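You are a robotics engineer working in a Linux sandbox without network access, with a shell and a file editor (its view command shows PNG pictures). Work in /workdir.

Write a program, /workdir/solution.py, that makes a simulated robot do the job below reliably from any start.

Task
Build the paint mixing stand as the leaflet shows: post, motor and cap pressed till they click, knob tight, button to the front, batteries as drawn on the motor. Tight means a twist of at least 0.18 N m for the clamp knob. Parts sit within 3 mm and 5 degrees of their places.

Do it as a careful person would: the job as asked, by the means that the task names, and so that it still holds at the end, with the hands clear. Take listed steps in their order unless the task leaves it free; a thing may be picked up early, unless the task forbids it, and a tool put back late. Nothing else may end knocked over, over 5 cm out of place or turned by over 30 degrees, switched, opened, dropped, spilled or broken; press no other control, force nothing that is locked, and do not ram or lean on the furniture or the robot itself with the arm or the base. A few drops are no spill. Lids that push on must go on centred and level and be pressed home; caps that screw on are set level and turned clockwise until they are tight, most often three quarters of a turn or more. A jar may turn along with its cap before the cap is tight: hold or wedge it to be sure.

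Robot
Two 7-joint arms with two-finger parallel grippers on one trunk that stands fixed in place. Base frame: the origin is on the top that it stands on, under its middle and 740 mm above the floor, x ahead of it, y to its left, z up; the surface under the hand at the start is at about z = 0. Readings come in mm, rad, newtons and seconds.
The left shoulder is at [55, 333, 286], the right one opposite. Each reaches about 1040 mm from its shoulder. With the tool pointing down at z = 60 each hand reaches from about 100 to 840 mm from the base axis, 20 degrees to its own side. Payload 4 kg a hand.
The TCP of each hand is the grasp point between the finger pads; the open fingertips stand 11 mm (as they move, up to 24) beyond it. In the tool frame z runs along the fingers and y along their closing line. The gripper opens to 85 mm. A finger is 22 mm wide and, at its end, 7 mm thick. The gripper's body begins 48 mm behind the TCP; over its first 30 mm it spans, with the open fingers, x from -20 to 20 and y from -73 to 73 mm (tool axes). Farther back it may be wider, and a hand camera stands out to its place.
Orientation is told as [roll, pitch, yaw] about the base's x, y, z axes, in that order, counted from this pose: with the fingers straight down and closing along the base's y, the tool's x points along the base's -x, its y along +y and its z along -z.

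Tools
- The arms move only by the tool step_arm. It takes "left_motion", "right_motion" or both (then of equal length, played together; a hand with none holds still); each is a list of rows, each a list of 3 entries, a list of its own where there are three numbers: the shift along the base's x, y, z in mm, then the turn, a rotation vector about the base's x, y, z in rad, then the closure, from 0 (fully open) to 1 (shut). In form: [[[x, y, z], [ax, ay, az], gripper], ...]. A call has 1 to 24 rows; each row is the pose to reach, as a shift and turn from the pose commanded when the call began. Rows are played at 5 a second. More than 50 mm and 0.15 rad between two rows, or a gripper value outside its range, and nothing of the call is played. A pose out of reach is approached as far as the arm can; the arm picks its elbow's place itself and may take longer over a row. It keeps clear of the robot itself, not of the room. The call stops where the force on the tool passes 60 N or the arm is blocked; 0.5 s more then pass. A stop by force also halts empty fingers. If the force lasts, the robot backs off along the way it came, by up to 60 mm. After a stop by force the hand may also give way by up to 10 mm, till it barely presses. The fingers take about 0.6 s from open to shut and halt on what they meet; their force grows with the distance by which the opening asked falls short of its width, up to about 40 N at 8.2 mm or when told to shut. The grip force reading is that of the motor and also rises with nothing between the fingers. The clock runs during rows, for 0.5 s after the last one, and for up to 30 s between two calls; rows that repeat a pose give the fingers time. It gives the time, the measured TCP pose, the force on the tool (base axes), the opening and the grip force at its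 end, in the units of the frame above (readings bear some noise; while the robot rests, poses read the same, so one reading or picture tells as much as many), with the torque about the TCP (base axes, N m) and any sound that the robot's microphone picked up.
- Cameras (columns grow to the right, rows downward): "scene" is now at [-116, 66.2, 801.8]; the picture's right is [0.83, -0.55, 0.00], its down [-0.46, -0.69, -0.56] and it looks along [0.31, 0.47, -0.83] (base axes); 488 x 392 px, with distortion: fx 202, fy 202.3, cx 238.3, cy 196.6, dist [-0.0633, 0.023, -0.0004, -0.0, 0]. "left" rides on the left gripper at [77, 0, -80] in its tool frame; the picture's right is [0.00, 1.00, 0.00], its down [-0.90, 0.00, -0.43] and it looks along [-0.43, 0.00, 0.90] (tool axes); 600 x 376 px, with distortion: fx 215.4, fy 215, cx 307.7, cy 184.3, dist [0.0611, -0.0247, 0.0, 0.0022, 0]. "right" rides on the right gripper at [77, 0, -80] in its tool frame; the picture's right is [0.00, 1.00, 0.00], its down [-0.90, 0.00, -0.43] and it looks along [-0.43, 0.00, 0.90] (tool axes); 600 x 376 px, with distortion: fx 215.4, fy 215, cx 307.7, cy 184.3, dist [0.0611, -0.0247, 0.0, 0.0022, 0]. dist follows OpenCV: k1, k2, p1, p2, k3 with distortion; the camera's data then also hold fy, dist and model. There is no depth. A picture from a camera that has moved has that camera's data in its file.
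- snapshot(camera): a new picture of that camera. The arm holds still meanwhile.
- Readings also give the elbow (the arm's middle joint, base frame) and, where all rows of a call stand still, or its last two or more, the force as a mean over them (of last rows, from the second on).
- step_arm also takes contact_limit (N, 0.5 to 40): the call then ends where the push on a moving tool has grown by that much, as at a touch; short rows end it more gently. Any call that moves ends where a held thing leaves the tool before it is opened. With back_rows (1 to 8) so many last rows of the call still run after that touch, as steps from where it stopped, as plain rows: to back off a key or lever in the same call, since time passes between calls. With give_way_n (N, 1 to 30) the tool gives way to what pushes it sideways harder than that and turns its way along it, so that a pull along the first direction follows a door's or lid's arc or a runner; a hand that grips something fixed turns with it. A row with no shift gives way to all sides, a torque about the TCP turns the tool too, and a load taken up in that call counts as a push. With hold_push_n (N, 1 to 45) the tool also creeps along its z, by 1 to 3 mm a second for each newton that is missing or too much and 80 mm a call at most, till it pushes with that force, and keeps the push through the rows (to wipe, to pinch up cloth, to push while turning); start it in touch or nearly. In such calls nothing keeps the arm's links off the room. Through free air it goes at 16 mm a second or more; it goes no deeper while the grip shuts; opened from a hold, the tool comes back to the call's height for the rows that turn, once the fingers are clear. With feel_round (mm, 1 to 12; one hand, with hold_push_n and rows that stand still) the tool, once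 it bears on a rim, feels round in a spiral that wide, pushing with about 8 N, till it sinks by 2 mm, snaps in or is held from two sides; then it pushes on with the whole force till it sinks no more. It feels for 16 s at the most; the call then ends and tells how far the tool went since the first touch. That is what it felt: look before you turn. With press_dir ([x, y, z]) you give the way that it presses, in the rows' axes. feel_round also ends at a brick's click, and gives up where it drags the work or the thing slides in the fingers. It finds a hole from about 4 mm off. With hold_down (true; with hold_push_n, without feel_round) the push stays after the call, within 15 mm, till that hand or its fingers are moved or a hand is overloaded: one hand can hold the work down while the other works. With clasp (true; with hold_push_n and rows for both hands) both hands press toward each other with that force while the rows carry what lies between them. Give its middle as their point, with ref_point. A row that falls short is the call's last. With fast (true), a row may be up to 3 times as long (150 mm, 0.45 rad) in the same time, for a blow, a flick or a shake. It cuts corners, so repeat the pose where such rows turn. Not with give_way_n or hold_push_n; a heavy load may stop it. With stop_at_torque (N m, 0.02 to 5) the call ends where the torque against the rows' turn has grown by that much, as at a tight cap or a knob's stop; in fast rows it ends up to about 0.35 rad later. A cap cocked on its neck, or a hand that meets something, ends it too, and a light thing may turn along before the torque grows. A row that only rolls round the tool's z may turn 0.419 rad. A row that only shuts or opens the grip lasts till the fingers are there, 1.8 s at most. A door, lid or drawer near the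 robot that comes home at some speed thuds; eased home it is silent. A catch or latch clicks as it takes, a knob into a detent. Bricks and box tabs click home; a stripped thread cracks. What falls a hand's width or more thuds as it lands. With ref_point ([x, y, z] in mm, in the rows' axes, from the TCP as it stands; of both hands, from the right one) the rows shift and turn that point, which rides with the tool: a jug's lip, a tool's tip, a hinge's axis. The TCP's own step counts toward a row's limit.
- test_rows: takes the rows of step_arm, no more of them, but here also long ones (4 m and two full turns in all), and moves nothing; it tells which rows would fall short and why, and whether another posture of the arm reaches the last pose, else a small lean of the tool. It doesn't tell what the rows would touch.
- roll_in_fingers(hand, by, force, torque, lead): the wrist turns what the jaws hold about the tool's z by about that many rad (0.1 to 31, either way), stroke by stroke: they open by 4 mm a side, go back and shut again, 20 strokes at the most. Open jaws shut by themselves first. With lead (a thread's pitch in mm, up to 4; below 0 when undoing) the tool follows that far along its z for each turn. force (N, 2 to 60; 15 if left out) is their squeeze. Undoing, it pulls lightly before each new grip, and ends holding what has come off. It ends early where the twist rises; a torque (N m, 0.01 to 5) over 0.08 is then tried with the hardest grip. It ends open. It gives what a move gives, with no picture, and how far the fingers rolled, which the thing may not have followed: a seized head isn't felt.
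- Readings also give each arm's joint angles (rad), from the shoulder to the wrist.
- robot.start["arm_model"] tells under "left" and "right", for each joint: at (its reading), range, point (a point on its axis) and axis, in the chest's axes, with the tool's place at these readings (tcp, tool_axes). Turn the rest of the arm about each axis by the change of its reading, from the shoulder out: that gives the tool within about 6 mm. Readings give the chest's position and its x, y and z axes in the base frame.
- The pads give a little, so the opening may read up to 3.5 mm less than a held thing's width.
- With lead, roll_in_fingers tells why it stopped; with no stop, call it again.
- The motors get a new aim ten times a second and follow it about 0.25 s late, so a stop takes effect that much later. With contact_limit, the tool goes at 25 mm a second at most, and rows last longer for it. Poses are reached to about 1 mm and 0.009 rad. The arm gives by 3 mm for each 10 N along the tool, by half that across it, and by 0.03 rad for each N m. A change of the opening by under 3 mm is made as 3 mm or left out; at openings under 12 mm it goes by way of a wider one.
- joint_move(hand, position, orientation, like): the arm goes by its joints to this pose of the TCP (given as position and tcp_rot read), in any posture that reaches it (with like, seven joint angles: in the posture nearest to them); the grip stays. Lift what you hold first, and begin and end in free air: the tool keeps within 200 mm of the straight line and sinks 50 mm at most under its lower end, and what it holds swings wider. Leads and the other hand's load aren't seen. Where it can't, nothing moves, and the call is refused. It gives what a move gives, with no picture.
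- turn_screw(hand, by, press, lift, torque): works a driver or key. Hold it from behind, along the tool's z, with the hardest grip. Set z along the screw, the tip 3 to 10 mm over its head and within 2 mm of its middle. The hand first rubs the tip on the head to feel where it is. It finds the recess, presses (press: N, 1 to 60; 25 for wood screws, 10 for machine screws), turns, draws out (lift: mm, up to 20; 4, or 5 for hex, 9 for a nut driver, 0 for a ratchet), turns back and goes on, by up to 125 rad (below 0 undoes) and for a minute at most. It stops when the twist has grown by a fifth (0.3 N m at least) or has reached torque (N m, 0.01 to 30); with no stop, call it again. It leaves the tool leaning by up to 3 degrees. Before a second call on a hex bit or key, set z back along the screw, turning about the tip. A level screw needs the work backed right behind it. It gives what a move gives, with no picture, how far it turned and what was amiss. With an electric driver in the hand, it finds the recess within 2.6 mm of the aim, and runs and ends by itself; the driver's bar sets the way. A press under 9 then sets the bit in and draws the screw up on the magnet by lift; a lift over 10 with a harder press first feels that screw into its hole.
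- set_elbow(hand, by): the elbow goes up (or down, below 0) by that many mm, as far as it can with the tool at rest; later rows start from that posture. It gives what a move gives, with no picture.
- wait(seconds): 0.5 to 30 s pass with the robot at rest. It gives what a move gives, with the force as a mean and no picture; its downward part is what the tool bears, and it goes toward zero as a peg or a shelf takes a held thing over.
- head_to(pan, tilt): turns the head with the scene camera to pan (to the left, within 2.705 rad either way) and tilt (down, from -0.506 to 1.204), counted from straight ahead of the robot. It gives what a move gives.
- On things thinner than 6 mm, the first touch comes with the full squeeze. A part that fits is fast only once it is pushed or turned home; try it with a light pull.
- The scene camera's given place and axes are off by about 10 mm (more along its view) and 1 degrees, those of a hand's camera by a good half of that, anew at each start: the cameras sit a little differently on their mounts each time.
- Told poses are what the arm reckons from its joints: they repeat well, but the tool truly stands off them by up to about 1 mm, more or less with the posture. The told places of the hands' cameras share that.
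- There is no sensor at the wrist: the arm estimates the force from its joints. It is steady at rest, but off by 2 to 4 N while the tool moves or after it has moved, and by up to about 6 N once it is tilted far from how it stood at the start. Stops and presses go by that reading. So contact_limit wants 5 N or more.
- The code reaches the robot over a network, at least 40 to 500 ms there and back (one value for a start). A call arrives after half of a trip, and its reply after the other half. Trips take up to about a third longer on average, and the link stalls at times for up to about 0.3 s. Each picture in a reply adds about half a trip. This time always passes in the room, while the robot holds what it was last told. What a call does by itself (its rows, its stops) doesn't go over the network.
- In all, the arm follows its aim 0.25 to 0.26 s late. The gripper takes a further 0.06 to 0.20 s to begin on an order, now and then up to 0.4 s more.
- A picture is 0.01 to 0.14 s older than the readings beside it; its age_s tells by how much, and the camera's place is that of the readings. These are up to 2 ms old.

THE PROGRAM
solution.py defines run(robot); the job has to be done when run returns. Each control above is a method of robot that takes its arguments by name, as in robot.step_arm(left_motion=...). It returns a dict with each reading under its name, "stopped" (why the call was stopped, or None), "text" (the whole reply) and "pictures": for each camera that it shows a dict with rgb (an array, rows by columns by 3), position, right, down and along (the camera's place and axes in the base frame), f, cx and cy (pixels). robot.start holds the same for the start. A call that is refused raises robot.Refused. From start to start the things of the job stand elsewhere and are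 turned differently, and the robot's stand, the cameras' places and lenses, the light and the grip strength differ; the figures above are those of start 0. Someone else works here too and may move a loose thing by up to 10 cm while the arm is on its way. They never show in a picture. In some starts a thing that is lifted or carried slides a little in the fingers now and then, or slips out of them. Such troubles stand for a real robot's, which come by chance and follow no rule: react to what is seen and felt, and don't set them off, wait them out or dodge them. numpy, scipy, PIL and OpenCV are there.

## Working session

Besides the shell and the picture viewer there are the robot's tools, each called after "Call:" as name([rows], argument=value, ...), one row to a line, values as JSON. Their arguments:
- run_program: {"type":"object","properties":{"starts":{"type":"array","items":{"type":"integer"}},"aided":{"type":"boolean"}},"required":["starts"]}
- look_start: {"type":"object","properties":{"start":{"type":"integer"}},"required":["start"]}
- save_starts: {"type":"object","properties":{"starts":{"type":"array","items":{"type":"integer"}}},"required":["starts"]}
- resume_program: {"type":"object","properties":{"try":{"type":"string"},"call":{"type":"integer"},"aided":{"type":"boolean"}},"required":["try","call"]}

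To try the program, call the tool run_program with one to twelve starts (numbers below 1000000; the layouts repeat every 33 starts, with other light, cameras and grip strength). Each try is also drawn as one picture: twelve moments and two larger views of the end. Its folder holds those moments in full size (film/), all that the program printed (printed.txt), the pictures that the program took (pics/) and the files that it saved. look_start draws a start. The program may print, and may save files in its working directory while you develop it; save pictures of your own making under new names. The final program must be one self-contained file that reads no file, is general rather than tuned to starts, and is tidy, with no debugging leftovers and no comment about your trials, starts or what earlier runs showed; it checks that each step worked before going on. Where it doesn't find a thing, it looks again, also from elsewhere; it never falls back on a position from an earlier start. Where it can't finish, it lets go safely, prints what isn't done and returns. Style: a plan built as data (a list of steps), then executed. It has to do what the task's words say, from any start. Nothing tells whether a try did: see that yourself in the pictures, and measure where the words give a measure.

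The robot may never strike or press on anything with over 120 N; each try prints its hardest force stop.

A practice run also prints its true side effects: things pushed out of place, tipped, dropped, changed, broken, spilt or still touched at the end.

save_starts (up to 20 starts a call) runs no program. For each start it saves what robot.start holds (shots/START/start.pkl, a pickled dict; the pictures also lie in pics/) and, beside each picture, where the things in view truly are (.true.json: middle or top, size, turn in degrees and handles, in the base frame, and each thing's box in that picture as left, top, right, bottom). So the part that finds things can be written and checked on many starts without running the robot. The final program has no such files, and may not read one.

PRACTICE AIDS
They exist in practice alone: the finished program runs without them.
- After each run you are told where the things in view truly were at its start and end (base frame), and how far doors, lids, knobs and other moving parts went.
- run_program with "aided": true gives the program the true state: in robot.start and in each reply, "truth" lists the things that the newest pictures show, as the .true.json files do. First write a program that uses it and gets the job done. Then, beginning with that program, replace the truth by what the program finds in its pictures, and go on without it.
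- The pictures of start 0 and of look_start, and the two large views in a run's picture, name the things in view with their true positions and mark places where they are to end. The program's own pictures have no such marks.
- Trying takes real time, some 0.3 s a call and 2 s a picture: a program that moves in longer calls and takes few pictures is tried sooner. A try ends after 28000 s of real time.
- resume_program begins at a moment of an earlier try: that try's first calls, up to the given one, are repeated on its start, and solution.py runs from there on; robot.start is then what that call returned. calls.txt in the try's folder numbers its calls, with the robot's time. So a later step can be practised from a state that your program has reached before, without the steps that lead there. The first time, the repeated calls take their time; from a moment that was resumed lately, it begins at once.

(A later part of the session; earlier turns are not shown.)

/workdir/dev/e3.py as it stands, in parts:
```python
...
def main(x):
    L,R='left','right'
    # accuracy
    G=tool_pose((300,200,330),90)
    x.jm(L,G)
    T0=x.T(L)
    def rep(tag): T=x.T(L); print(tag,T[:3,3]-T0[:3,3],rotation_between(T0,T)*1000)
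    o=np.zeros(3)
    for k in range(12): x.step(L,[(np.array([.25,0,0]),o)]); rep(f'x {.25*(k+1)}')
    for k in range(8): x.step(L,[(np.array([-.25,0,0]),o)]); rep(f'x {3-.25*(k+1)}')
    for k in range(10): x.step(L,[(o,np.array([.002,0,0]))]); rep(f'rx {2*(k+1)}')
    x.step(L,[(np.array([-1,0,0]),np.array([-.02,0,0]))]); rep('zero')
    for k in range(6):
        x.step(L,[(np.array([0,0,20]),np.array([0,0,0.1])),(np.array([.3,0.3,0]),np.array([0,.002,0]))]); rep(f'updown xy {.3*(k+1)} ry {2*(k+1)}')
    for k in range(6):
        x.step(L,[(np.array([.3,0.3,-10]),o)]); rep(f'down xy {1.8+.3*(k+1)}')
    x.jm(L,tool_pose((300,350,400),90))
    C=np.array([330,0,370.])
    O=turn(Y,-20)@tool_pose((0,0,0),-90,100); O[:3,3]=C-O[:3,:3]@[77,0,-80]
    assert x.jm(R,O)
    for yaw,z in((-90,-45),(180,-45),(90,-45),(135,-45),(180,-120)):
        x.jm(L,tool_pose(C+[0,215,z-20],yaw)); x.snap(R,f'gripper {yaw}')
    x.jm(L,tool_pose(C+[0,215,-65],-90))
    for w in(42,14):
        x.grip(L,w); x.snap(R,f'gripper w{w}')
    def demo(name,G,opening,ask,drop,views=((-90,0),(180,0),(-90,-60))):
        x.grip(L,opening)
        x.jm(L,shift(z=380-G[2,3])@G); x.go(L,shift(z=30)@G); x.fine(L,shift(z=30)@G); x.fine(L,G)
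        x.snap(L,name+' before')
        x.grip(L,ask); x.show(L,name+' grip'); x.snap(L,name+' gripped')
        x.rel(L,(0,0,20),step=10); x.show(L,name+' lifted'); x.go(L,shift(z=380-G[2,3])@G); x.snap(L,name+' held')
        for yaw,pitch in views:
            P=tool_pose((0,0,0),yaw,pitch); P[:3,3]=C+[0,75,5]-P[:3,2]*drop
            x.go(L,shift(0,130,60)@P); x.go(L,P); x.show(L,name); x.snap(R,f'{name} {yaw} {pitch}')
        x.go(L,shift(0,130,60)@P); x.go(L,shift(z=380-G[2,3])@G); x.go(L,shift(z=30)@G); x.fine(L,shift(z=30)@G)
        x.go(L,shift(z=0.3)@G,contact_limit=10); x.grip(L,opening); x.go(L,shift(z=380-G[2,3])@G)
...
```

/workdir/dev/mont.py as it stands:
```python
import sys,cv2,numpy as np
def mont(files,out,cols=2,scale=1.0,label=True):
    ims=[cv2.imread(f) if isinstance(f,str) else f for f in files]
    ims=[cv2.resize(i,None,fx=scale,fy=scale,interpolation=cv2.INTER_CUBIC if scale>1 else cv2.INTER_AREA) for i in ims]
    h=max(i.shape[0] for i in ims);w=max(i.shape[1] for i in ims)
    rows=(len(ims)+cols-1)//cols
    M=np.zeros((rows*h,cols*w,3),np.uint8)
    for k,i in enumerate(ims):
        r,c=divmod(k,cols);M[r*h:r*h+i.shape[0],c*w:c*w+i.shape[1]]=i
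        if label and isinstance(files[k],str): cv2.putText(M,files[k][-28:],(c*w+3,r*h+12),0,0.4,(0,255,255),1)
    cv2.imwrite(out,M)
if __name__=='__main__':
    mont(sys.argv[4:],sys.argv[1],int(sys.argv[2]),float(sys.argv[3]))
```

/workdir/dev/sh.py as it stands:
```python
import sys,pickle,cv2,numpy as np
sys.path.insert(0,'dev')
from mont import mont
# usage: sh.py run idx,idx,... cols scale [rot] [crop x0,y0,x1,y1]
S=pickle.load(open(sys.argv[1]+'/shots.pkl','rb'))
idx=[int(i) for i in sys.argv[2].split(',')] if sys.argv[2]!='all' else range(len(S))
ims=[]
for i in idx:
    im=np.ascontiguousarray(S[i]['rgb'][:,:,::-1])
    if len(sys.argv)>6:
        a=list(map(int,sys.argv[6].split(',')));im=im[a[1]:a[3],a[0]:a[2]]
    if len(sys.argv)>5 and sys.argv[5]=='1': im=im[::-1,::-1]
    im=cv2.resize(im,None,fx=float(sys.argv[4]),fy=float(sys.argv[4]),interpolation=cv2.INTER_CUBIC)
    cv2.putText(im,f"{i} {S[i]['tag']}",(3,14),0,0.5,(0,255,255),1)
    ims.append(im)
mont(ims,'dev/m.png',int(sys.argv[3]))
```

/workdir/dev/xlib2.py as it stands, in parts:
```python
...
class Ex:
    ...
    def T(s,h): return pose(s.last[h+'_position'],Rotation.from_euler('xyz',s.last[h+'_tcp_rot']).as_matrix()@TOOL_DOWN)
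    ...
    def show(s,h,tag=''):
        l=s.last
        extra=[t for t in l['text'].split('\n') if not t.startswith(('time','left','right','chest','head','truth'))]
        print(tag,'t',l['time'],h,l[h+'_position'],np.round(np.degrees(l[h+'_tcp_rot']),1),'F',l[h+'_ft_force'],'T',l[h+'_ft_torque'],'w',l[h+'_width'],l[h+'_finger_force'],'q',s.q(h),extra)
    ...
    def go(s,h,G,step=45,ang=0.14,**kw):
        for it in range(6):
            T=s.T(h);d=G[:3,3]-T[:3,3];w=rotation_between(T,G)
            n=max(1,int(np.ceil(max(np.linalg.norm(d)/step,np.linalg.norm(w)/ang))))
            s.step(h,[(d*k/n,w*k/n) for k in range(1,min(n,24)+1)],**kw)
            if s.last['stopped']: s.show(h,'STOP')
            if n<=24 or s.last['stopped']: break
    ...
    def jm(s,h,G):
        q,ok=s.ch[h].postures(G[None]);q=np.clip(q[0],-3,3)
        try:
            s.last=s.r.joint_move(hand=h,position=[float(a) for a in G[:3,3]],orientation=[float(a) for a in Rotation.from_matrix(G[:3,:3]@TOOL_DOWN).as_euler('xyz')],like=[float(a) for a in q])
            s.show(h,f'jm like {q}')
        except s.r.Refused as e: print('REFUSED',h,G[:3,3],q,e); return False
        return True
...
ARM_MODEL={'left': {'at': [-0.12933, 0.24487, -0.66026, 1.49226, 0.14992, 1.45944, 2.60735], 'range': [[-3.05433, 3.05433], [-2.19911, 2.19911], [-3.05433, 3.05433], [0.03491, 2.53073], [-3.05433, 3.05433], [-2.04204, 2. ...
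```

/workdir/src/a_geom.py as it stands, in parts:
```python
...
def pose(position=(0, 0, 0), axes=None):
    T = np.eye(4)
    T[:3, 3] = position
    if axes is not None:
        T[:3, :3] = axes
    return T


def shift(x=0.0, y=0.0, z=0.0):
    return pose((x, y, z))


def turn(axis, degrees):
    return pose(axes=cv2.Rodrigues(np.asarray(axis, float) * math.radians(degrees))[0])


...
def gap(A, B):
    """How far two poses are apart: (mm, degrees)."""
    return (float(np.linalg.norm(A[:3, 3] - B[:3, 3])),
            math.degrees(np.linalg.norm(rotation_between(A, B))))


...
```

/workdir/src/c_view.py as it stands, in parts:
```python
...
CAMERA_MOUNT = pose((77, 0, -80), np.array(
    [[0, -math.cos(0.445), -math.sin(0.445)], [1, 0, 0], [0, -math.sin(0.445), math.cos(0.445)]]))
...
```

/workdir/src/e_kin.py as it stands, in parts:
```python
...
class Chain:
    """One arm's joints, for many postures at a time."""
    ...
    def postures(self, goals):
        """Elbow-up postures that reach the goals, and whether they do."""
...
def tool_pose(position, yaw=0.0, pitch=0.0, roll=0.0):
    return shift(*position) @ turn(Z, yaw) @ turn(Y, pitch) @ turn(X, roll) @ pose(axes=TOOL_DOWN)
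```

View /workdir/dev/m.png

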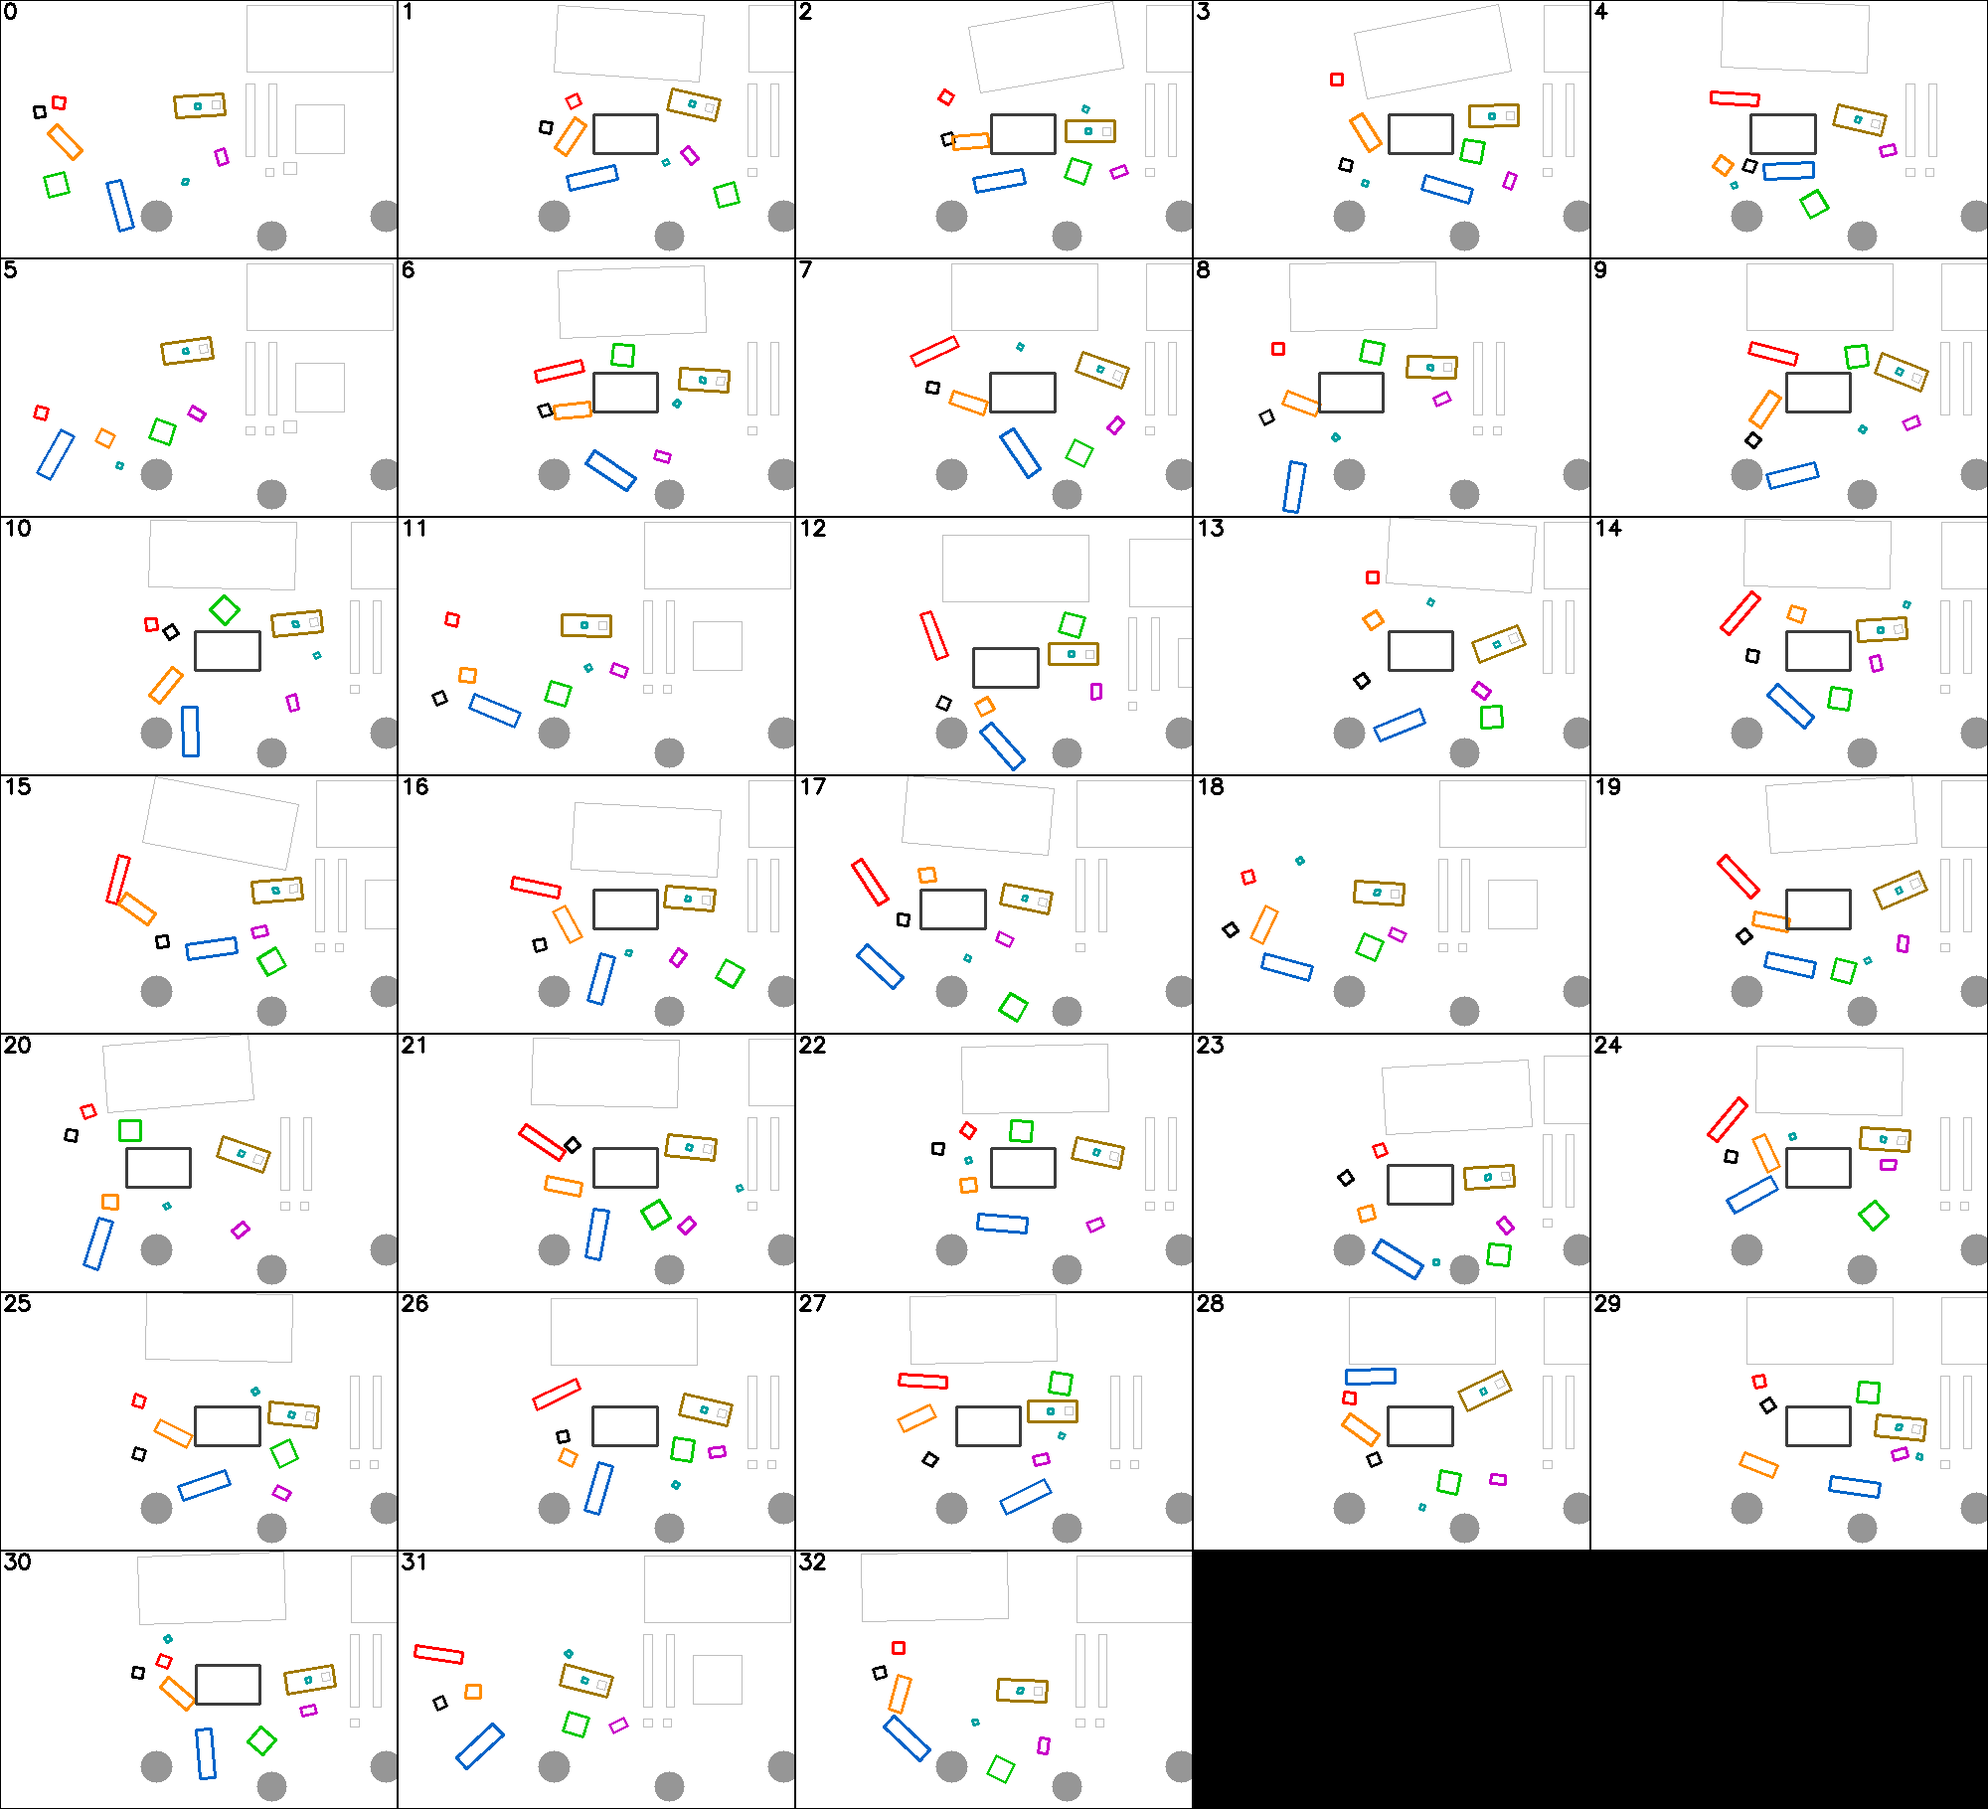

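```bash
cd /workdir && python3 - <<'E'
s=open('dev/e3.py').read()
a=s.index("    # accuracy");b=s.index("    x.jm(L,tool_pose((300,350,400),90))")
s=s[:a]+s[b:]
s=s.replace("""    assert x.jm(R,O)
""","""    O=tool_pose((0,0,0),90,-70); O[:3,3]=C-O[:3,:3]@[77,0,-80]
    x.jm(R,tool_pose(O[:3,3]+[0,-50,0],90))
    x.go(R,O); x.show(R,'observer'); print(gap(x.T(R),O))
""")
open('dev/e3.py','w').write(s)
E
cat dev/e3.py | head -14; cat src/a_geom.py src/c_view.py src/e_kin.py dev/xlib2.py dev/e3.py > solution.py; python3 - <<'E'
exec(open('/workdir/solution.py').read())
ch=Chain(ARM_MODEL['right'],pose((0,0.1,285.8)))
C=np.array([330,0,370.])
O=tool_pose((0,0,0),90,-70); O[:3,3]=C-O[:3,:3]@[77,0,-80]
print(O,(O@CAMERA_MOUNT));print(ch.postures(O[None]))
E
```

```text
def run(robot):
    x=Ex(robot)
    try: main(x)
    finally: x.save()
def main(x):
    L,R='left','right'
    x.jm(L,tool_pose((300,350,400),90))
    C=np.array([330,0,370.])
    O=turn(Y,-20)@tool_pose((0,0,0),-90,100); O[:3,3]=C-O[:3,:3]@[77,0,-80]
    O=tool_pose((0,0,0),90,-70); O[:3,3]=C-O[:3,:3]@[77,0,-80]
    x.jm(R,tool_pose(O[:3,3]+[0,-50,0],90))
    x.go(R,O); x.show(R,'observer'); print(gap(x.T(R),O))
    for yaw,z in((-90,-45),(180,-45),(90,-45),(135,-45),(180,-120)):
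        x.jm(L,tool_pose(C+[0,215,z-20],yaw)); x.snap(R,f'gripper {yaw}')
[[ -0.    -1.     0.   330.  ]
 [ -0.34   0.     0.94 101.51]
 [ -0.94   0.    -0.34 414.99]
 [  0.     0.     0.     1.  ]] [[ -1.   -0.    0.  330. ]
 [  0.   -0.1   1.    0. ]
 [  0.    1.    0.1 370. ]
 [  0.    0.    0.    1. ]]
(array([[ 0.48,  0.12,  0.01,  2.08, -1.54,  0.99, -1.04]]), array([ True]))
```

```bash
cd /workdir && python3 - <<'E'
s=open('dev/e3.py').read()
a=s.index("    O=turn(Y,-20)");b=s.index("    for yaw,z in")
s=s[:a]+"""    O=tool_pose((0,0,0),90,-95)@turn(Z,180); O[:3,3]=C-O[:3,:3]@[77,0,-80]
    x.jm(R,tool_pose(O[:3,3]+[0,-150,60],90))
    O1=shift(0,-60,30)@O@turn(Z,180)
    x.go(R,O1); x.show(R,'o1')
    for a in(60,120,180): x.go(R,O1@turn(Z,a)); x.show(R,'o2')
    x.go(R,O); x.show(R,'observer'); print(gap(x.T(R),O))
    assert gap(x.T(R),O)[0]<10 and gap(x.T(R),O)[1]<10
"""+s[b:]
s=s.replace("x.jm(L,tool_pose(C+[0,215,z-20],yaw))","x.jm(L,tool_pose(C+[0,255,z-20],yaw))").replace("C+[0,215,-65]","C+[0,255,-65]").replace("P[:3,3]=C+[0,75,5]-P[:3,2]*drop","P[:3,3]=C+[0,80,-5]-P[:3,2]*drop")
open('dev/e3.py','w').write(s)
E
cat src/a_geom.py src/c_view.py src/e_kin.py dev/xlib2.py dev/e3.py > solution.py; python3 - <<'E'
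exec(open('/workdir/solution.py').read())
ch=Chain(ARM_MODEL['right'],pose((0,0.1,285.8)))
C=np.array([330,0,370.])
O=tool_pose((0,0,0),90,-95)@turn(Z,180); O[:3,3]=C-O[:3,:3]@[77,0,-80]
print(O,(O@CAMERA_MOUNT));print(ch.postures(O[None]))
O1=shift(0,-60,30)@O@turn(Z,180)
for a in (0,60,120,180): print(ch.postures((O1@turn(Z,a))[None]))
E
```

```text
[[ -0.     1.     0.   330.  ]
 [ -0.09  -0.     1.    86.41]
 [  1.     0.     0.09 300.27]
 [  0.     0.     0.     1.  ]] [[  1.     0.     0.   330.  ]
 [ -0.    -0.35   0.94   0.  ]
 [  0.    -0.94  -0.35 370.  ]
 [  0.     0.     0.     1.  ]]
(array([[ 0.38,  0.77,  0.01,  2.38, -1.95,  1.67, -3.14]]), array([ True]))
(array([[ 0.18,  0.66,  0.01,  2.43, -1.75,  1.65, -0.05]]), array([ True]))
(array([[ 0.18,  0.66,  0.01,  2.43, -1.75,  1.65, -1.09]]), array([ True]))
(array([[ 0.18,  0.66,  0.01,  2.43, -1.75,  1.65, -2.14]]), array([ True]))
(array([[ 0.18,  0.66,  0.01,  2.43, -1.75,  1.65,  3.09]]), array([ True]))
```

```bash
cd /workdir && sed -i 's/O=tool_pose((0,0,0),90,-95)@turn(Z,180)/O=tool_pose((0,0,0),90,-90)@turn(Z,135)/; s/O1=shift(0,-60,30)@O@turn(Z,180)/O1=shift(0,-60,30)@O@turn(Z,-135)/; s/for a in(60,120,180)/for a in(60,135)/' dev/e3.py && cat src/a_geom.py src/c_view.py src/e_kin.py dev/xlib2.py dev/e3.py > solution.py; cat dev/e3.py
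```

```text
def run(robot):
    x=Ex(robot)
    try: main(x)
    finally: x.save()
def main(x):
    L,R='left','right'
    x.jm(L,tool_pose((300,350,400),90))
    C=np.array([330,0,370.])
    O=tool_pose((0,0,0),90,-90)@turn(Z,135); O[:3,3]=C-O[:3,:3]@[77,0,-80]
    x.jm(R,tool_pose(O[:3,3]+[0,-150,60],90))
    O1=shift(0,-60,30)@O@turn(Z,-135)
    x.go(R,O1); x.show(R,'o1')
    for a in(60,135): x.go(R,O1@turn(Z,a)); x.show(R,'o2')
    x.go(R,O); x.show(R,'observer'); print(gap(x.T(R),O))
    assert gap(x.T(R),O)[0]<10 and gap(x.T(R),O)[1]<10
    for yaw,z in((-90,-45),(180,-45),(90,-45),(135,-45),(180,-120)):
        x.jm(L,tool_pose(C+[0,255,z-20],yaw)); x.snap(R,f'gripper {yaw}')
    x.jm(L,tool_pose(C+[0,255,-65],-90))
    for w in(42,14):
        x.grip(L,w); x.snap(R,f'gripper w{w}')
    def demo(name,G,opening,ask,drop,views=((-90,0),(180,0),(-90,-60))):
        x.grip(L,opening)
        x.jm(L,shift(z=380-G[2,3])@G); x.go(L,shift(z=30)@G); x.fine(L,shift(z=30)@G); x.fine(L,G)
        x.snap(L,name+' before')
        x.grip(L,ask); x.show(L,name+' grip'); x.snap(L,name+' gripped')
        x.rel(L,(0,0,20),step=10); x.show(L,name+' lifted'); x.go(L,shift(z=380-G[2,3])@G); x.snap(L,name+' held')
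        for yaw,pitch in views:
            P=tool_pose((0,0,0),yaw,pitch); P[:3,3]=C+[0,80,-5]-P[:3,2]*drop
            x.go(L,shift(0,130,60)@P); x.go(L,P); x.show(L,name); x.snap(R,f'{name} {yaw} {pitch}')
        x.go(L,shift(0,130,60)@P); x.go(L,shift(z=380-G[2,3])@G); x.go(L,shift(z=30)@G); x.fine(L,shift(z=30)@G)
        x.go(L,shift(z=0.3)@G,contact_limit=10); x.grip(L,opening); x.go(L,shift(z=380-G[2,3])@G)
    demo('cap',tool_pose((232.6,-60.3,10+tipz(26)),-140),60,0,34)
    demo('bat',tool_pose((212.2,9.5,30+tipz(14)),180),40,0,50)
    demo('knob',tool_pose((313,354.1,7+tipz(28)),-98.5-60),45,0,30,views=((-90,0),(-90,-60),(-90,-85)))
    demo('post',tool_pose((389.2,273.4,111+tipz(14)),-64.2-90),45,0,135,views=((-90,-10),(-135,-10),(-90,-60)))
    x.truth('square post','clamp knob','battery cap','red-tipped battery')
```

Call:
run_program(starts=[1], aided=true)

```text
start 1: the program ran to its end; ended at 289 s after 154 calls; force stops 0; side effects: none; picture: runs/007_start1/film.png
truly, at the start (base frame, mm): green mixing beaker middle [119.0, -166.0, 39.0], turned -75.0 degrees; mixer arm middle [168.0, 220.0, 10.0], turned 103.0 degrees; long whisk middle [369.0, -117.0, 101.0], turned -103.0 degrees; red-tipped battery middle [213.0, 9.0, 25.0], turned -68.0 degrees; red-tipped battery middle [381.0, -67.0, 31.0], turned -103.0 degrees; square post middle [389.0, 273.0, 68.0], turned -64.0 degrees; clamp knob middle [313.0, 354.0, 10.0], turned -98.0 degrees; mixer motor middle [287.0, 283.0, 19.0], turned -33.0 degrees; battery cap middle [233.0, -60.0, 12.0], turned 40.0 degrees; whisk holder middle [379.0, -71.0, 74.0], turned -103.0 degrees; mixer leaflet middle [554.0, 115.0, 133.0], turned -94.0 degrees; orange spinner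 arm middle [335.0, -240.0, 13.0], turned 0.0 degrees; blue spinner arm middle [335.0, -305.0, 13.0], turned 0.0 degrees; mixer stand base middle [295.0, 124.0, 24.0], turned -90.0 degrees; spinner leaflet middle [569.0, -440.0, 133.0], turned -90.0 degrees; canvas peg middle [185.0, -240.0, 15.0], turned -90.0 degrees
truly, at the end (base frame, mm): green mixing beaker middle [119.0, -166.0, 39.0], turned -75.0 degrees; mixer arm middle [168.0, 220.0, 10.0], turned 103.0 degrees; long whisk middle [369.0, -117.0, 101.0], turned -103.0 degrees; red-tipped battery middle [213.0, 8.0, 25.0], turned -69.0 degrees; red-tipped battery middle [381.0, -67.0, 31.0], turned -103.0 degrees; square post middle [388.0, 273.0, 68.0], turned -64.0 degrees; clamp knob middle [313.0, 353.0, 10.0], turned -97.0 degrees; mixer motor middle [282.0, 280.0, 19.0], turned -37.0 degrees; battery cap middle [234.0, -60.0, 12.0], turned 40.0 degrees; mixer leaflet middle [554.0, 115.0, 133.0], turned -94.0 degrees; mixer stand base middle [295.0, 124.0, 24.0], turned -90.0 degrees; whisk holder middle [379.0, -71.0, 74.0], turned -103.0 degrees; orange spinner arm middle [335.0, -240.0, 13.0], turned 0.0 degrees
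30.4 45.4 q [-0.09  0.52  0.02  2.47 -0.05  0.15 -0.22] []
knob lifted t 203.1 left [313.4, 353.9, 51.2] [   0.    -0.2 -158.6] F [1.0, -0.2, -2.2] T [0.11, 0.1, 0.07] w 30.4 46.6 q [-0.08  0.44  0.03  2.46 -0.05  0.25 -0.22] []
knob t 210.4 left [329.4, 80.3, 395.1] [  0.1  -0.3 -90.1] F [0.0, -1.5, -0.6] T [0.21, 0.05, 0.08] w 30.4 45.8 q [ 0.28  0.16 -0.56  1.43  0.08  1.57 -2.4 ] []
knob t 215.8 left [329.1, 105.9, 380.0] [  0.1 -60.  -90.3] F [-0.7, -0.2, -1.0] T [0.01, -0.03, 0.21] w 30.4 45.7 q [-0.26  0.03 -0.1   2.12 -1.04  1.42 -0.99] []
knob t 220.3 left [330.0, 109.9, 368.0] [  2.7 -85.  -92.6] F [0.4, -0.7, -3.2] T [-0.43, 0.13, 0.12] w 30.4 45.8 q [-0.34  0.36 -0.02  2.34 -1.24  1.62 -0.41] []
jm like [ 0.17  0.05  0.01  1.58 -0.    1.52 -0.62] t 241.7 left [389.6, 273.4, 380.4] [   0.1    0.1 -154.4] F [-0.2, 0.0, -1.2] T [-0.14, 0.19, 0.12] w 45.2 0.1 q [-0.01  0.05 -0.19  1.57  0.01  1.52 -0.62] []
post grip t 252.1 left [389.2, 273.5, 135.5] [   0.1    0.3 -154.4] F [-0.1, -0.3, -1.5] T [-0.13, 0.0, 0.08] w 14.0 45.1 q [ 0.03  0.32 -0.17  2.12  0.09  0.69 -0.71] []
post lifted t 253.8 left [388.9, 273.8, 155.6] [   0.     0.3 -154.4] F [-1.7, 0.5, -3.5] T [-0.13, -0.14, -0.01] w 14.0 45.8 q [ 0.03  0.28 -0.17  2.09  0.07  0.77 -0.69] []
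post t 260.6 left [328.9, 103.4, 497.1] [  0.   -9.9 -89.8] F [-1.1, -0.5, -3.2] T [-0.01, -0.14, 0.24] w 14.0 46.0 q [ 0.26  0.06 -0.35  1.2  -0.12  1.78 -2.2 ] []
post t 265.1 left [346.7, 96.3, 498.2] [   0.1  -10.4 -135. ] F [0.0, 0.6, -4.8] T [-0.12, 0.1, 0.15] w 14.0 45.7 q [-0.02  0.29 -0.87  1.02  0.04  1.93 -1.6 ] []
post t 271.4 left [330.0, 196.8, 432.8] [  0.  -60.2 -89.8] F [1.0, -1.1, -3.6] T [-0.1, 0.07, 0.01] w 14.0 45.9 q [-0.98  0.04 -0.53  1.92 -0.89  1.72 -1.01] []
   TRUE {'name': 'red-tipped battery', 'centre': [213.0, 8.0, 25.0], 'size': [14.0, 14.0, 50.0], 'yaw': -69.0, 'tilt': 0, 'foot_top_z': [0.0, 50.0]}
   TRUE {'name': 'red-tipped battery', 'centre': [381.0, -67.0, 31.0], 'size': [14.0, 14.0, 50.0], 'yaw': -103.0, 'tilt': 180, 'foot_top_z': [6.0, 56.0]}
   TRUE {'name': 'square post', 'centre': [388.0, 273.0, 68.0], 'size': [32.0, 32.0, 136.0], 'yaw': -64.0, 'tilt': 0, 'foot_top_z': [0.0, 136.0]}
   TRUE {'name': 'clamp knob', 'centre': [313.0, 353.0, 10.0], 'size': [30.0, 30.0, 19.0], 'yaw': -97.0, 'tilt': 0, 'foot_top_z': [0.0, 19.0]}
   TRUE {'name': 'battery cap', 'centre': [234.0, -60.0, 12.0], 'size': [42.0, 26.0, 24.0], 'yaw': 40.0, 'tilt': 0, 'foot_top_z': [0.0, 25.0]}
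```

```bash
cd /workdir && grep -v "^jm" runs/007_start1/printed.txt | cut -c1-170 | head -40; python3 - <<'E'
import pickle
S=pickle.load(open('runs/007_start1/shots.pkl','rb'));print([(i,s['tag']) for i,s in enumerate(S)])
E
python3 dev/sh.py runs/007_start1 0,1,2,3,4,6,10,11,12,16,17,18 3 1
```

```text
o1 t 21.5 right [384.5, 20.2, 345.3] [-47.7 -90.  137.5] F [-3.3, -1.3, 0.7] T [-0.09, 0.17, -0.31] w 85.1 0.0 q [-0.    0.57 -0.17  2.25 -1.68  1.44 -0.32] []
o2 t 23.9 right [384.1, 19.9, 345.6] [ 89.9 -30.1  -0.1] F [-2.0, 0.1, -0.4] T [-0.03, 0.29, -0.2] w 85.1 0.0 q [-0.03  0.57 -0.21  2.24 -1.67  1.42 -1.36] []
o2 t 26.7 right [384.7, 20.4, 345.8] [90.2 45.   0. ] F [-3.3, -0.9, -1.4] T [0.15, 0.18, -0.38] w 85.1 0.0 q [-0.07  0.58 -0.26  2.24 -1.67  1.4  -2.67] []
observer t 28.1 right [383.9, 79.9, 315.2] [90.3 44.9  0.2] F [-2.5, -0.5, 0.2] T [-0.04, 0.14, -0.16] w 85.1 0.1 q [ 0.07  0.69 -0.3   2.21 -1.83  1.32 -2.55] []
(0.6587141211722859, 0.2264250118217265)
cap grip t 85.8 left [232.5, -60.2, 34.1] [  -0.3    0.3 -139.9] F [-0.6, 0.2, -1.2] T [-0.07, -0.13, 0.17] w 26.5 45.9 q [ 1.16  0.68  0.01  1.91 -0.01  0.55 -1.85] []
cap lifted t 87.7 left [231.9, -59.9, 53.9] [  -0.3    0.3 -139.9] F [-0.3, -1.2, -2.6] T [0.1, -0.03, 0.18] w 26.5 45.3 q [ 1.16  0.64  0.01  1.9  -0.01  0.6  -1.85] []
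cap t 96.2 left [331.0, 80.9, 399.4] [ -0.1  -0.1 -90. ] F [-1.3, 0.1, -2.2] T [-0.05, -0.05, 0.06] w 26.5 45.9 q [ 0.86  0.12  0.14  1.43 -0.02  1.59 -2.29] []
cap t 102.5 left [328.9, 79.5, 399.1] [  0.    0.3 179.9] F [-0.3, -0.1, -2.0] T [-0.13, 0.06, 0.21] w 26.5 45.8 q [ 0.89  0.12  0.17  1.44 -0.02  1.58 -0.72] []
cap t 108.3 left [330.3, 109.4, 382.5] [ -0.3 -59.9 -89.7] F [0.3, -1.0, -1.2] T [-0.06, 0.04, 0.14] w 26.5 45.7 q [ 0.34  0.01  0.53  2.13 -1.03  1.44 -0.99] []
bat grip t 142.5 left [212.1, 9.0, 54.6] [  0.   -0.3 179.6] F [-1.7, 0.5, -1.6] T [-0.14, -0.33, 0.19] w 13.7 46.4 q [ 1.09  0.55 -0.04  2.14  0.04  0.46 -1.15] []
bat lifted t 144.2 left [211.7, 9.6, 75.0] [  0.   -0.3 179.6] F [-2.8, -0.1, -1.5] T [0.01, -0.45, -0.05] w 13.7 46.2 q [ 1.08  0.49 -0.05  2.13  0.04  0.53 -1.15] []
bat t 152.6 left [330.0, 79.7, 415.4] [  0.2   0.2 -90. ] F [-0.9, 0.4, -2.6] T [-0.2, -0.03, 0.14] w 13.7 45.9 q [ 0.89  0.13  0.16  1.38 -0.02  1.64 -2.3 ] []
bat t 159.4 left [330.0, 80.0, 414.4] [  0.1  -0.4 179.9] F [-0.3, -0.3, -0.8] T [0.04, -0.1, 0.14] w 13.7 45.7 q [ 0.8   0.13  0.07  1.37 -0.01  1.64 -0.73] []
bat t 166.7 left [330.2, 123.9, 391.3] [ -0.1 -59.9 -89.8] F [1.2, -0.6, -0.9] T [-0.03, 0.07, 0.03] w 13.7 45.7 q [ 0.23  0.    0.46  2.1  -1.01  1.49 -1.  ] []
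knob grip t 201.0 left [313.3, 353.7, 31.2] [   0.    -0.2 -158.6] F [0.0, 0.2, -1.9] T [-0.1, 0.12, 0.16] w 30.4 45.4 q [-0.09  0.52  0.02  2.47 -0.05  0.15 -0.22] []
knob lifted t 203.1 left [313.4, 353.9, 51.2] [   0.    -0.2 -158.6] F [1.0, -0.2, -2.2] T [0.11, 0.1, 0.07] w 30.4 46.6 q [-0.08  0.44  0.03  2.46 -0.05  0.25 -0.22] []
knob t 210.4 left [329.4, 80.3, 395.1] [  0.1  -0.3 -90.1] F [0.0, -1.5, -0.6] T [0.21, 0.05, 0.08] w 30.4 45.8 q [ 0.28  0.16 -0.56  1.43  0.08  1.57 -2.4 ] []
knob t 215.8 left [329.1, 105.9, 380.0] [  0.1 -60.  -90.3] F [-0.7, -0.2, -1.0] T [0.01, -0.03, 0.21] w 30.4 45.7 q [-0.26  0.03 -0.1   2.12 -1.04  1.42 -0.99] []
knob t 220.3 left [330.0, 109.9, 368.0] [  2.7 -85.  -92.6] F [0.4, -0.7, -3.2] T [-0.43, 0.13, 0.12] w 30.4 45.8 q [-0.34  0.36 -0.02  2.34 -1.24  1.62 -0.41] []
post grip t 252.1 left [389.2, 273.5, 135.5] [   0.1    0.3 -154.4] F [-0.1, -0.3, -1.5] T [-0.13, 0.0, 0.08] w 14.0 45.1 q [ 0.03  0.32 -0.17  2.12  0.09  0.69 -0.71] []
post lifted t 253.8 left [388.9, 273.8, 155.6] [   0.     0.3 -154.4] F [-1.7, 0.5, -3.5] T [-0.13, -0.14, -0.01] w 14.0 45.8 q [ 0.03  0.28 -0.17  2.09  0.07  0.77 -0.69
post t 260.6 left [328.9, 103.4, 497.1] [  0.   -9.9 -89.8] F [-1.1, -0.5, -3.2] T [-0.01, -0.14, 0.24] w 14.0 46.0 q [ 0.26  0.06 -0.35  1.2  -0.12  1.78 -2.2 ] []
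post t 265.1 left [346.7, 96.3, 498.2] [   0.1  -10.4 -135. ] F [0.0, 0.6, -4.8] T [-0.12, 0.1, 0.15] w 14.0 45.7 q [-0.02  0.29 -0.87  1.02  0.04  1.93 -1.6 ] []
post t 271.4 left [330.0, 196.8, 432.8] [  0.  -60.2 -89.8] F [1.0, -1.1, -3.6] T [-0.1, 0.07, 0.01] w 14.0 45.9 q [-0.98  0.04 -0.53  1.92 -0.89  1.72 -1.01] []
   TRUE {'name': 'red-tipped battery', 'centre': [213.0, 8.0, 25.0], 'size': [14.0, 14.0, 50.0], 'yaw': -69.0, 'tilt': 0, 'foot_top_z': [0.0, 50.0]}
   TRUE {'name': 'red-tipped battery', 'centre': [381.0, -67.0, 31.0], 'size': [14.0, 14.0, 50.0], 'yaw': -103.0, 'tilt': 180, 'foot_top_z': [6.0, 56.0]}
   TRUE {'name': 'square post', 'centre': [388.0, 273.0, 68.0], 'size': [32.0, 32.0, 136.0], 'yaw': -64.0, 'tilt': 0, 'foot_top_z': [0.0, 136.0]}
   TRUE {'name': 'clamp knob', 'centre': [313.0, 353.0, 10.0], 'size': [30.0, 30.0, 19.0], 'yaw': -97.0, 'tilt': 0, 'foot_top_z': [0.0, 19.0]}
   TRUE {'name': 'battery cap', 'centre': [234.0, -60.0, 12.0], 'size': [42.0, 26.0, 24.0], 'yaw': 40.0, 'tilt': 0, 'foot_top_z': [0.0, 25.0]}
[(0, 'gripper -90'), (1, 'gripper 180'), (2, 'gripper 90'), (3, 'gripper 135'), (4, 'gripper 180'), (5, 'gripper w42'), (6, 'gripper w14'), (7, 'cap before'), (8, 'cap gripped'), (9, 'cap held'), (10, 'cap -90 0'), (11, 'cap 180 0'), (12, 'cap -90 -60'), (13, 'bat before'), (14, 'bat gripped'), (15, 'bat held'), (16, 'bat -90 0'), (17, 'bat 180 0'), (18, 'bat -90 -60'), (19, 'knob before'), (20, 'knob gripped'), (21, 'knob held'), (22, 'knob -90 0'), (23, 'knob -90 -60'), (24, 'knob -90 -85'), (25, 'post before'), (26, 'post gripped'), (27, 'post held'), (28, 'post -90 -10'), (29, 'post -135 -10'), (30, 'post -90 -60')]
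```

View /workdir/dev/m.png

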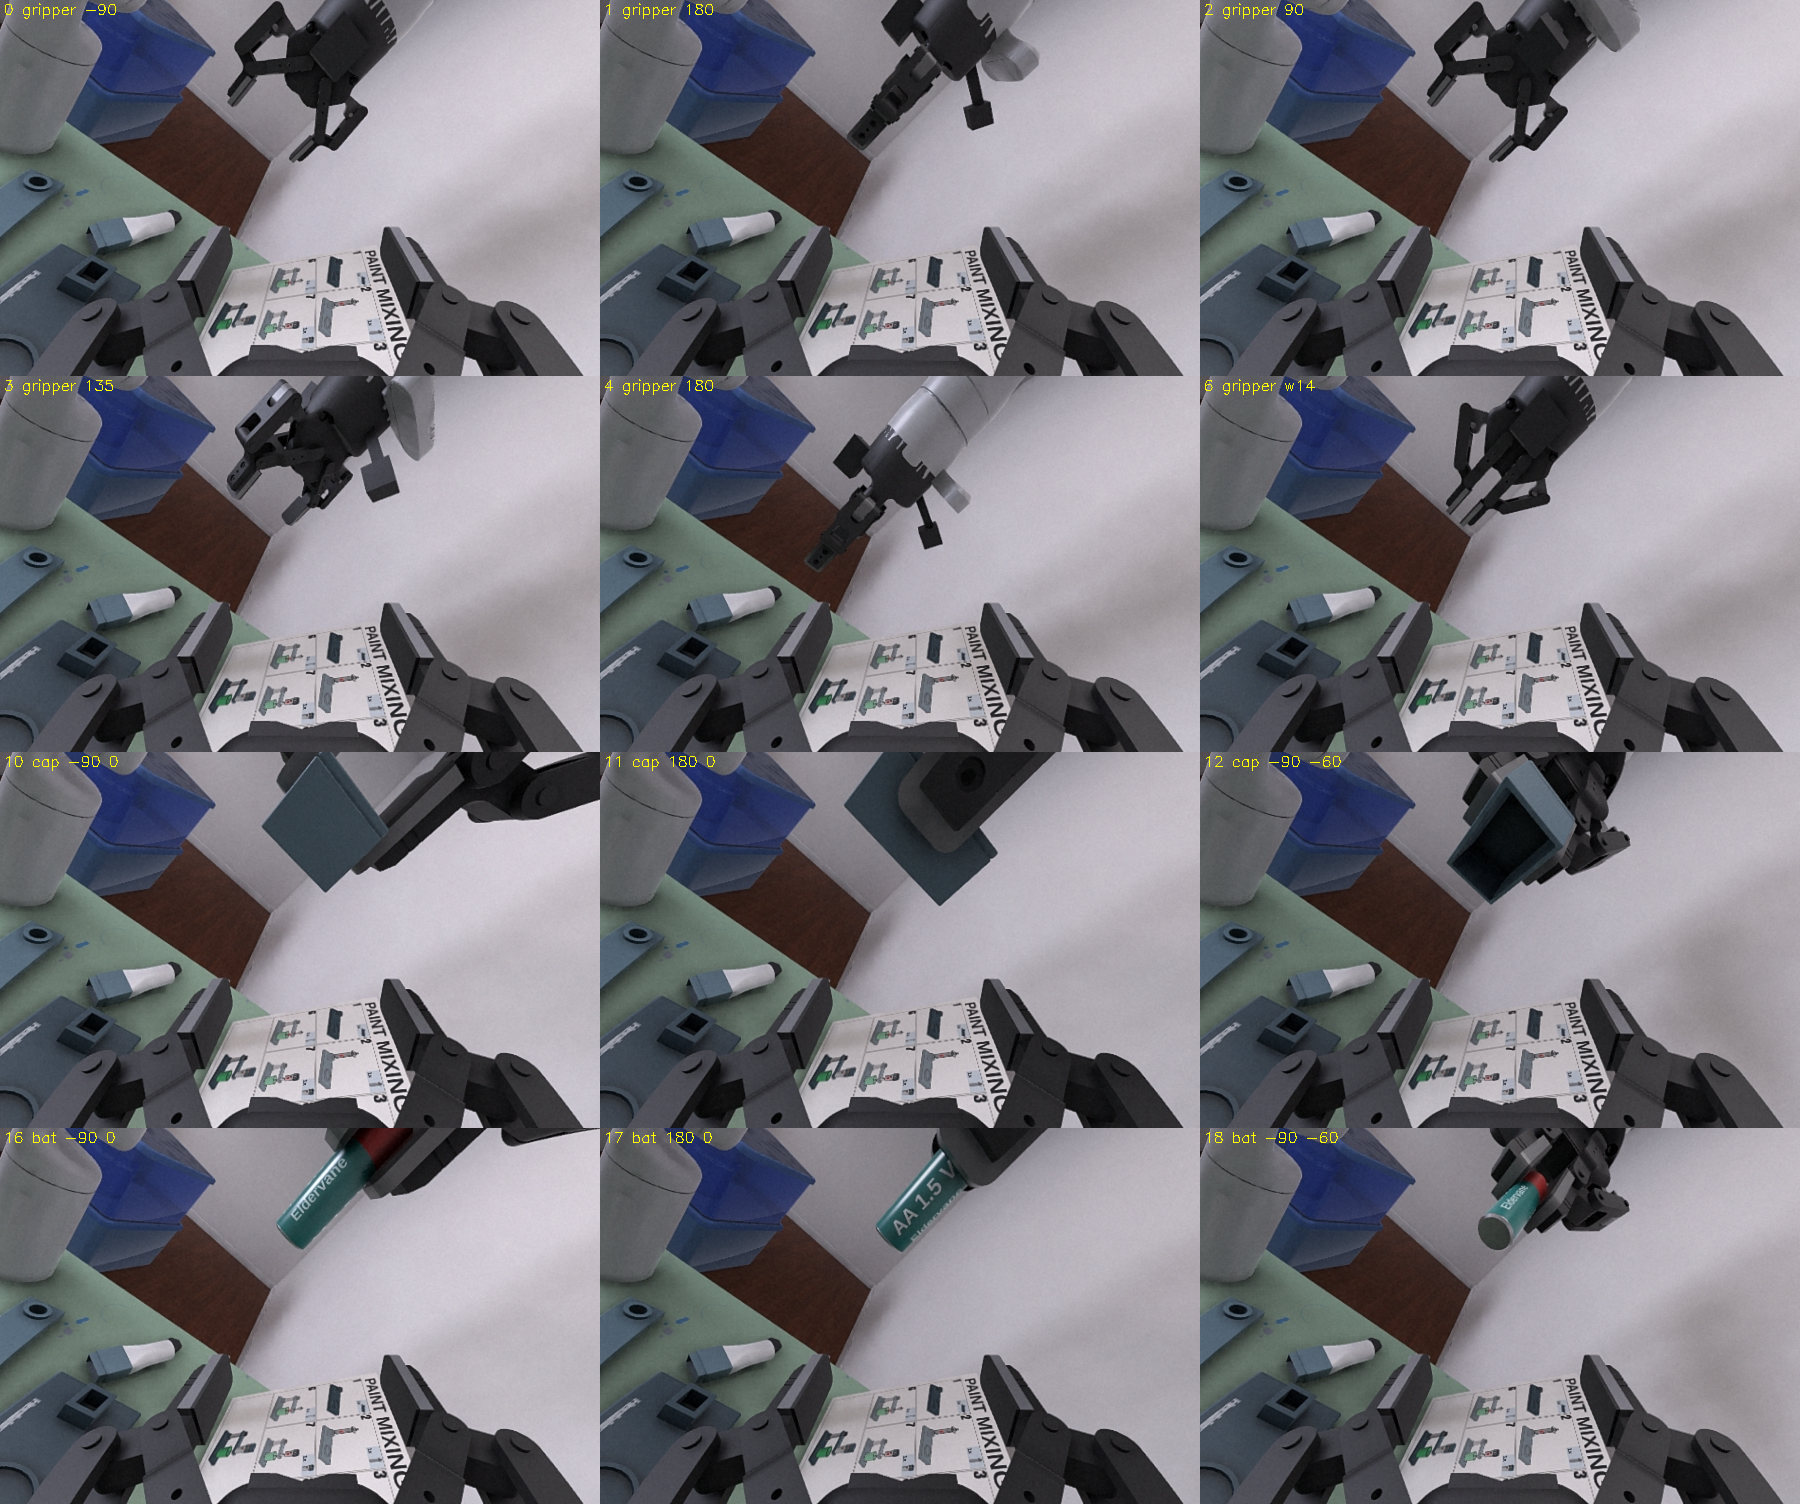

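```bash
cd /workdir && python3 dev/sh.py runs/007_start1 12,22,23,24,28,29,30,18,10 3 2.2 0 170,0,440,220; cp dev/m.png dev/m2.png;  python3 dev/sh.py runs/007_start1 7,8,9,13,14,15,19,20,21,25,26,27 3 1 1
```

```text
(no output)
```

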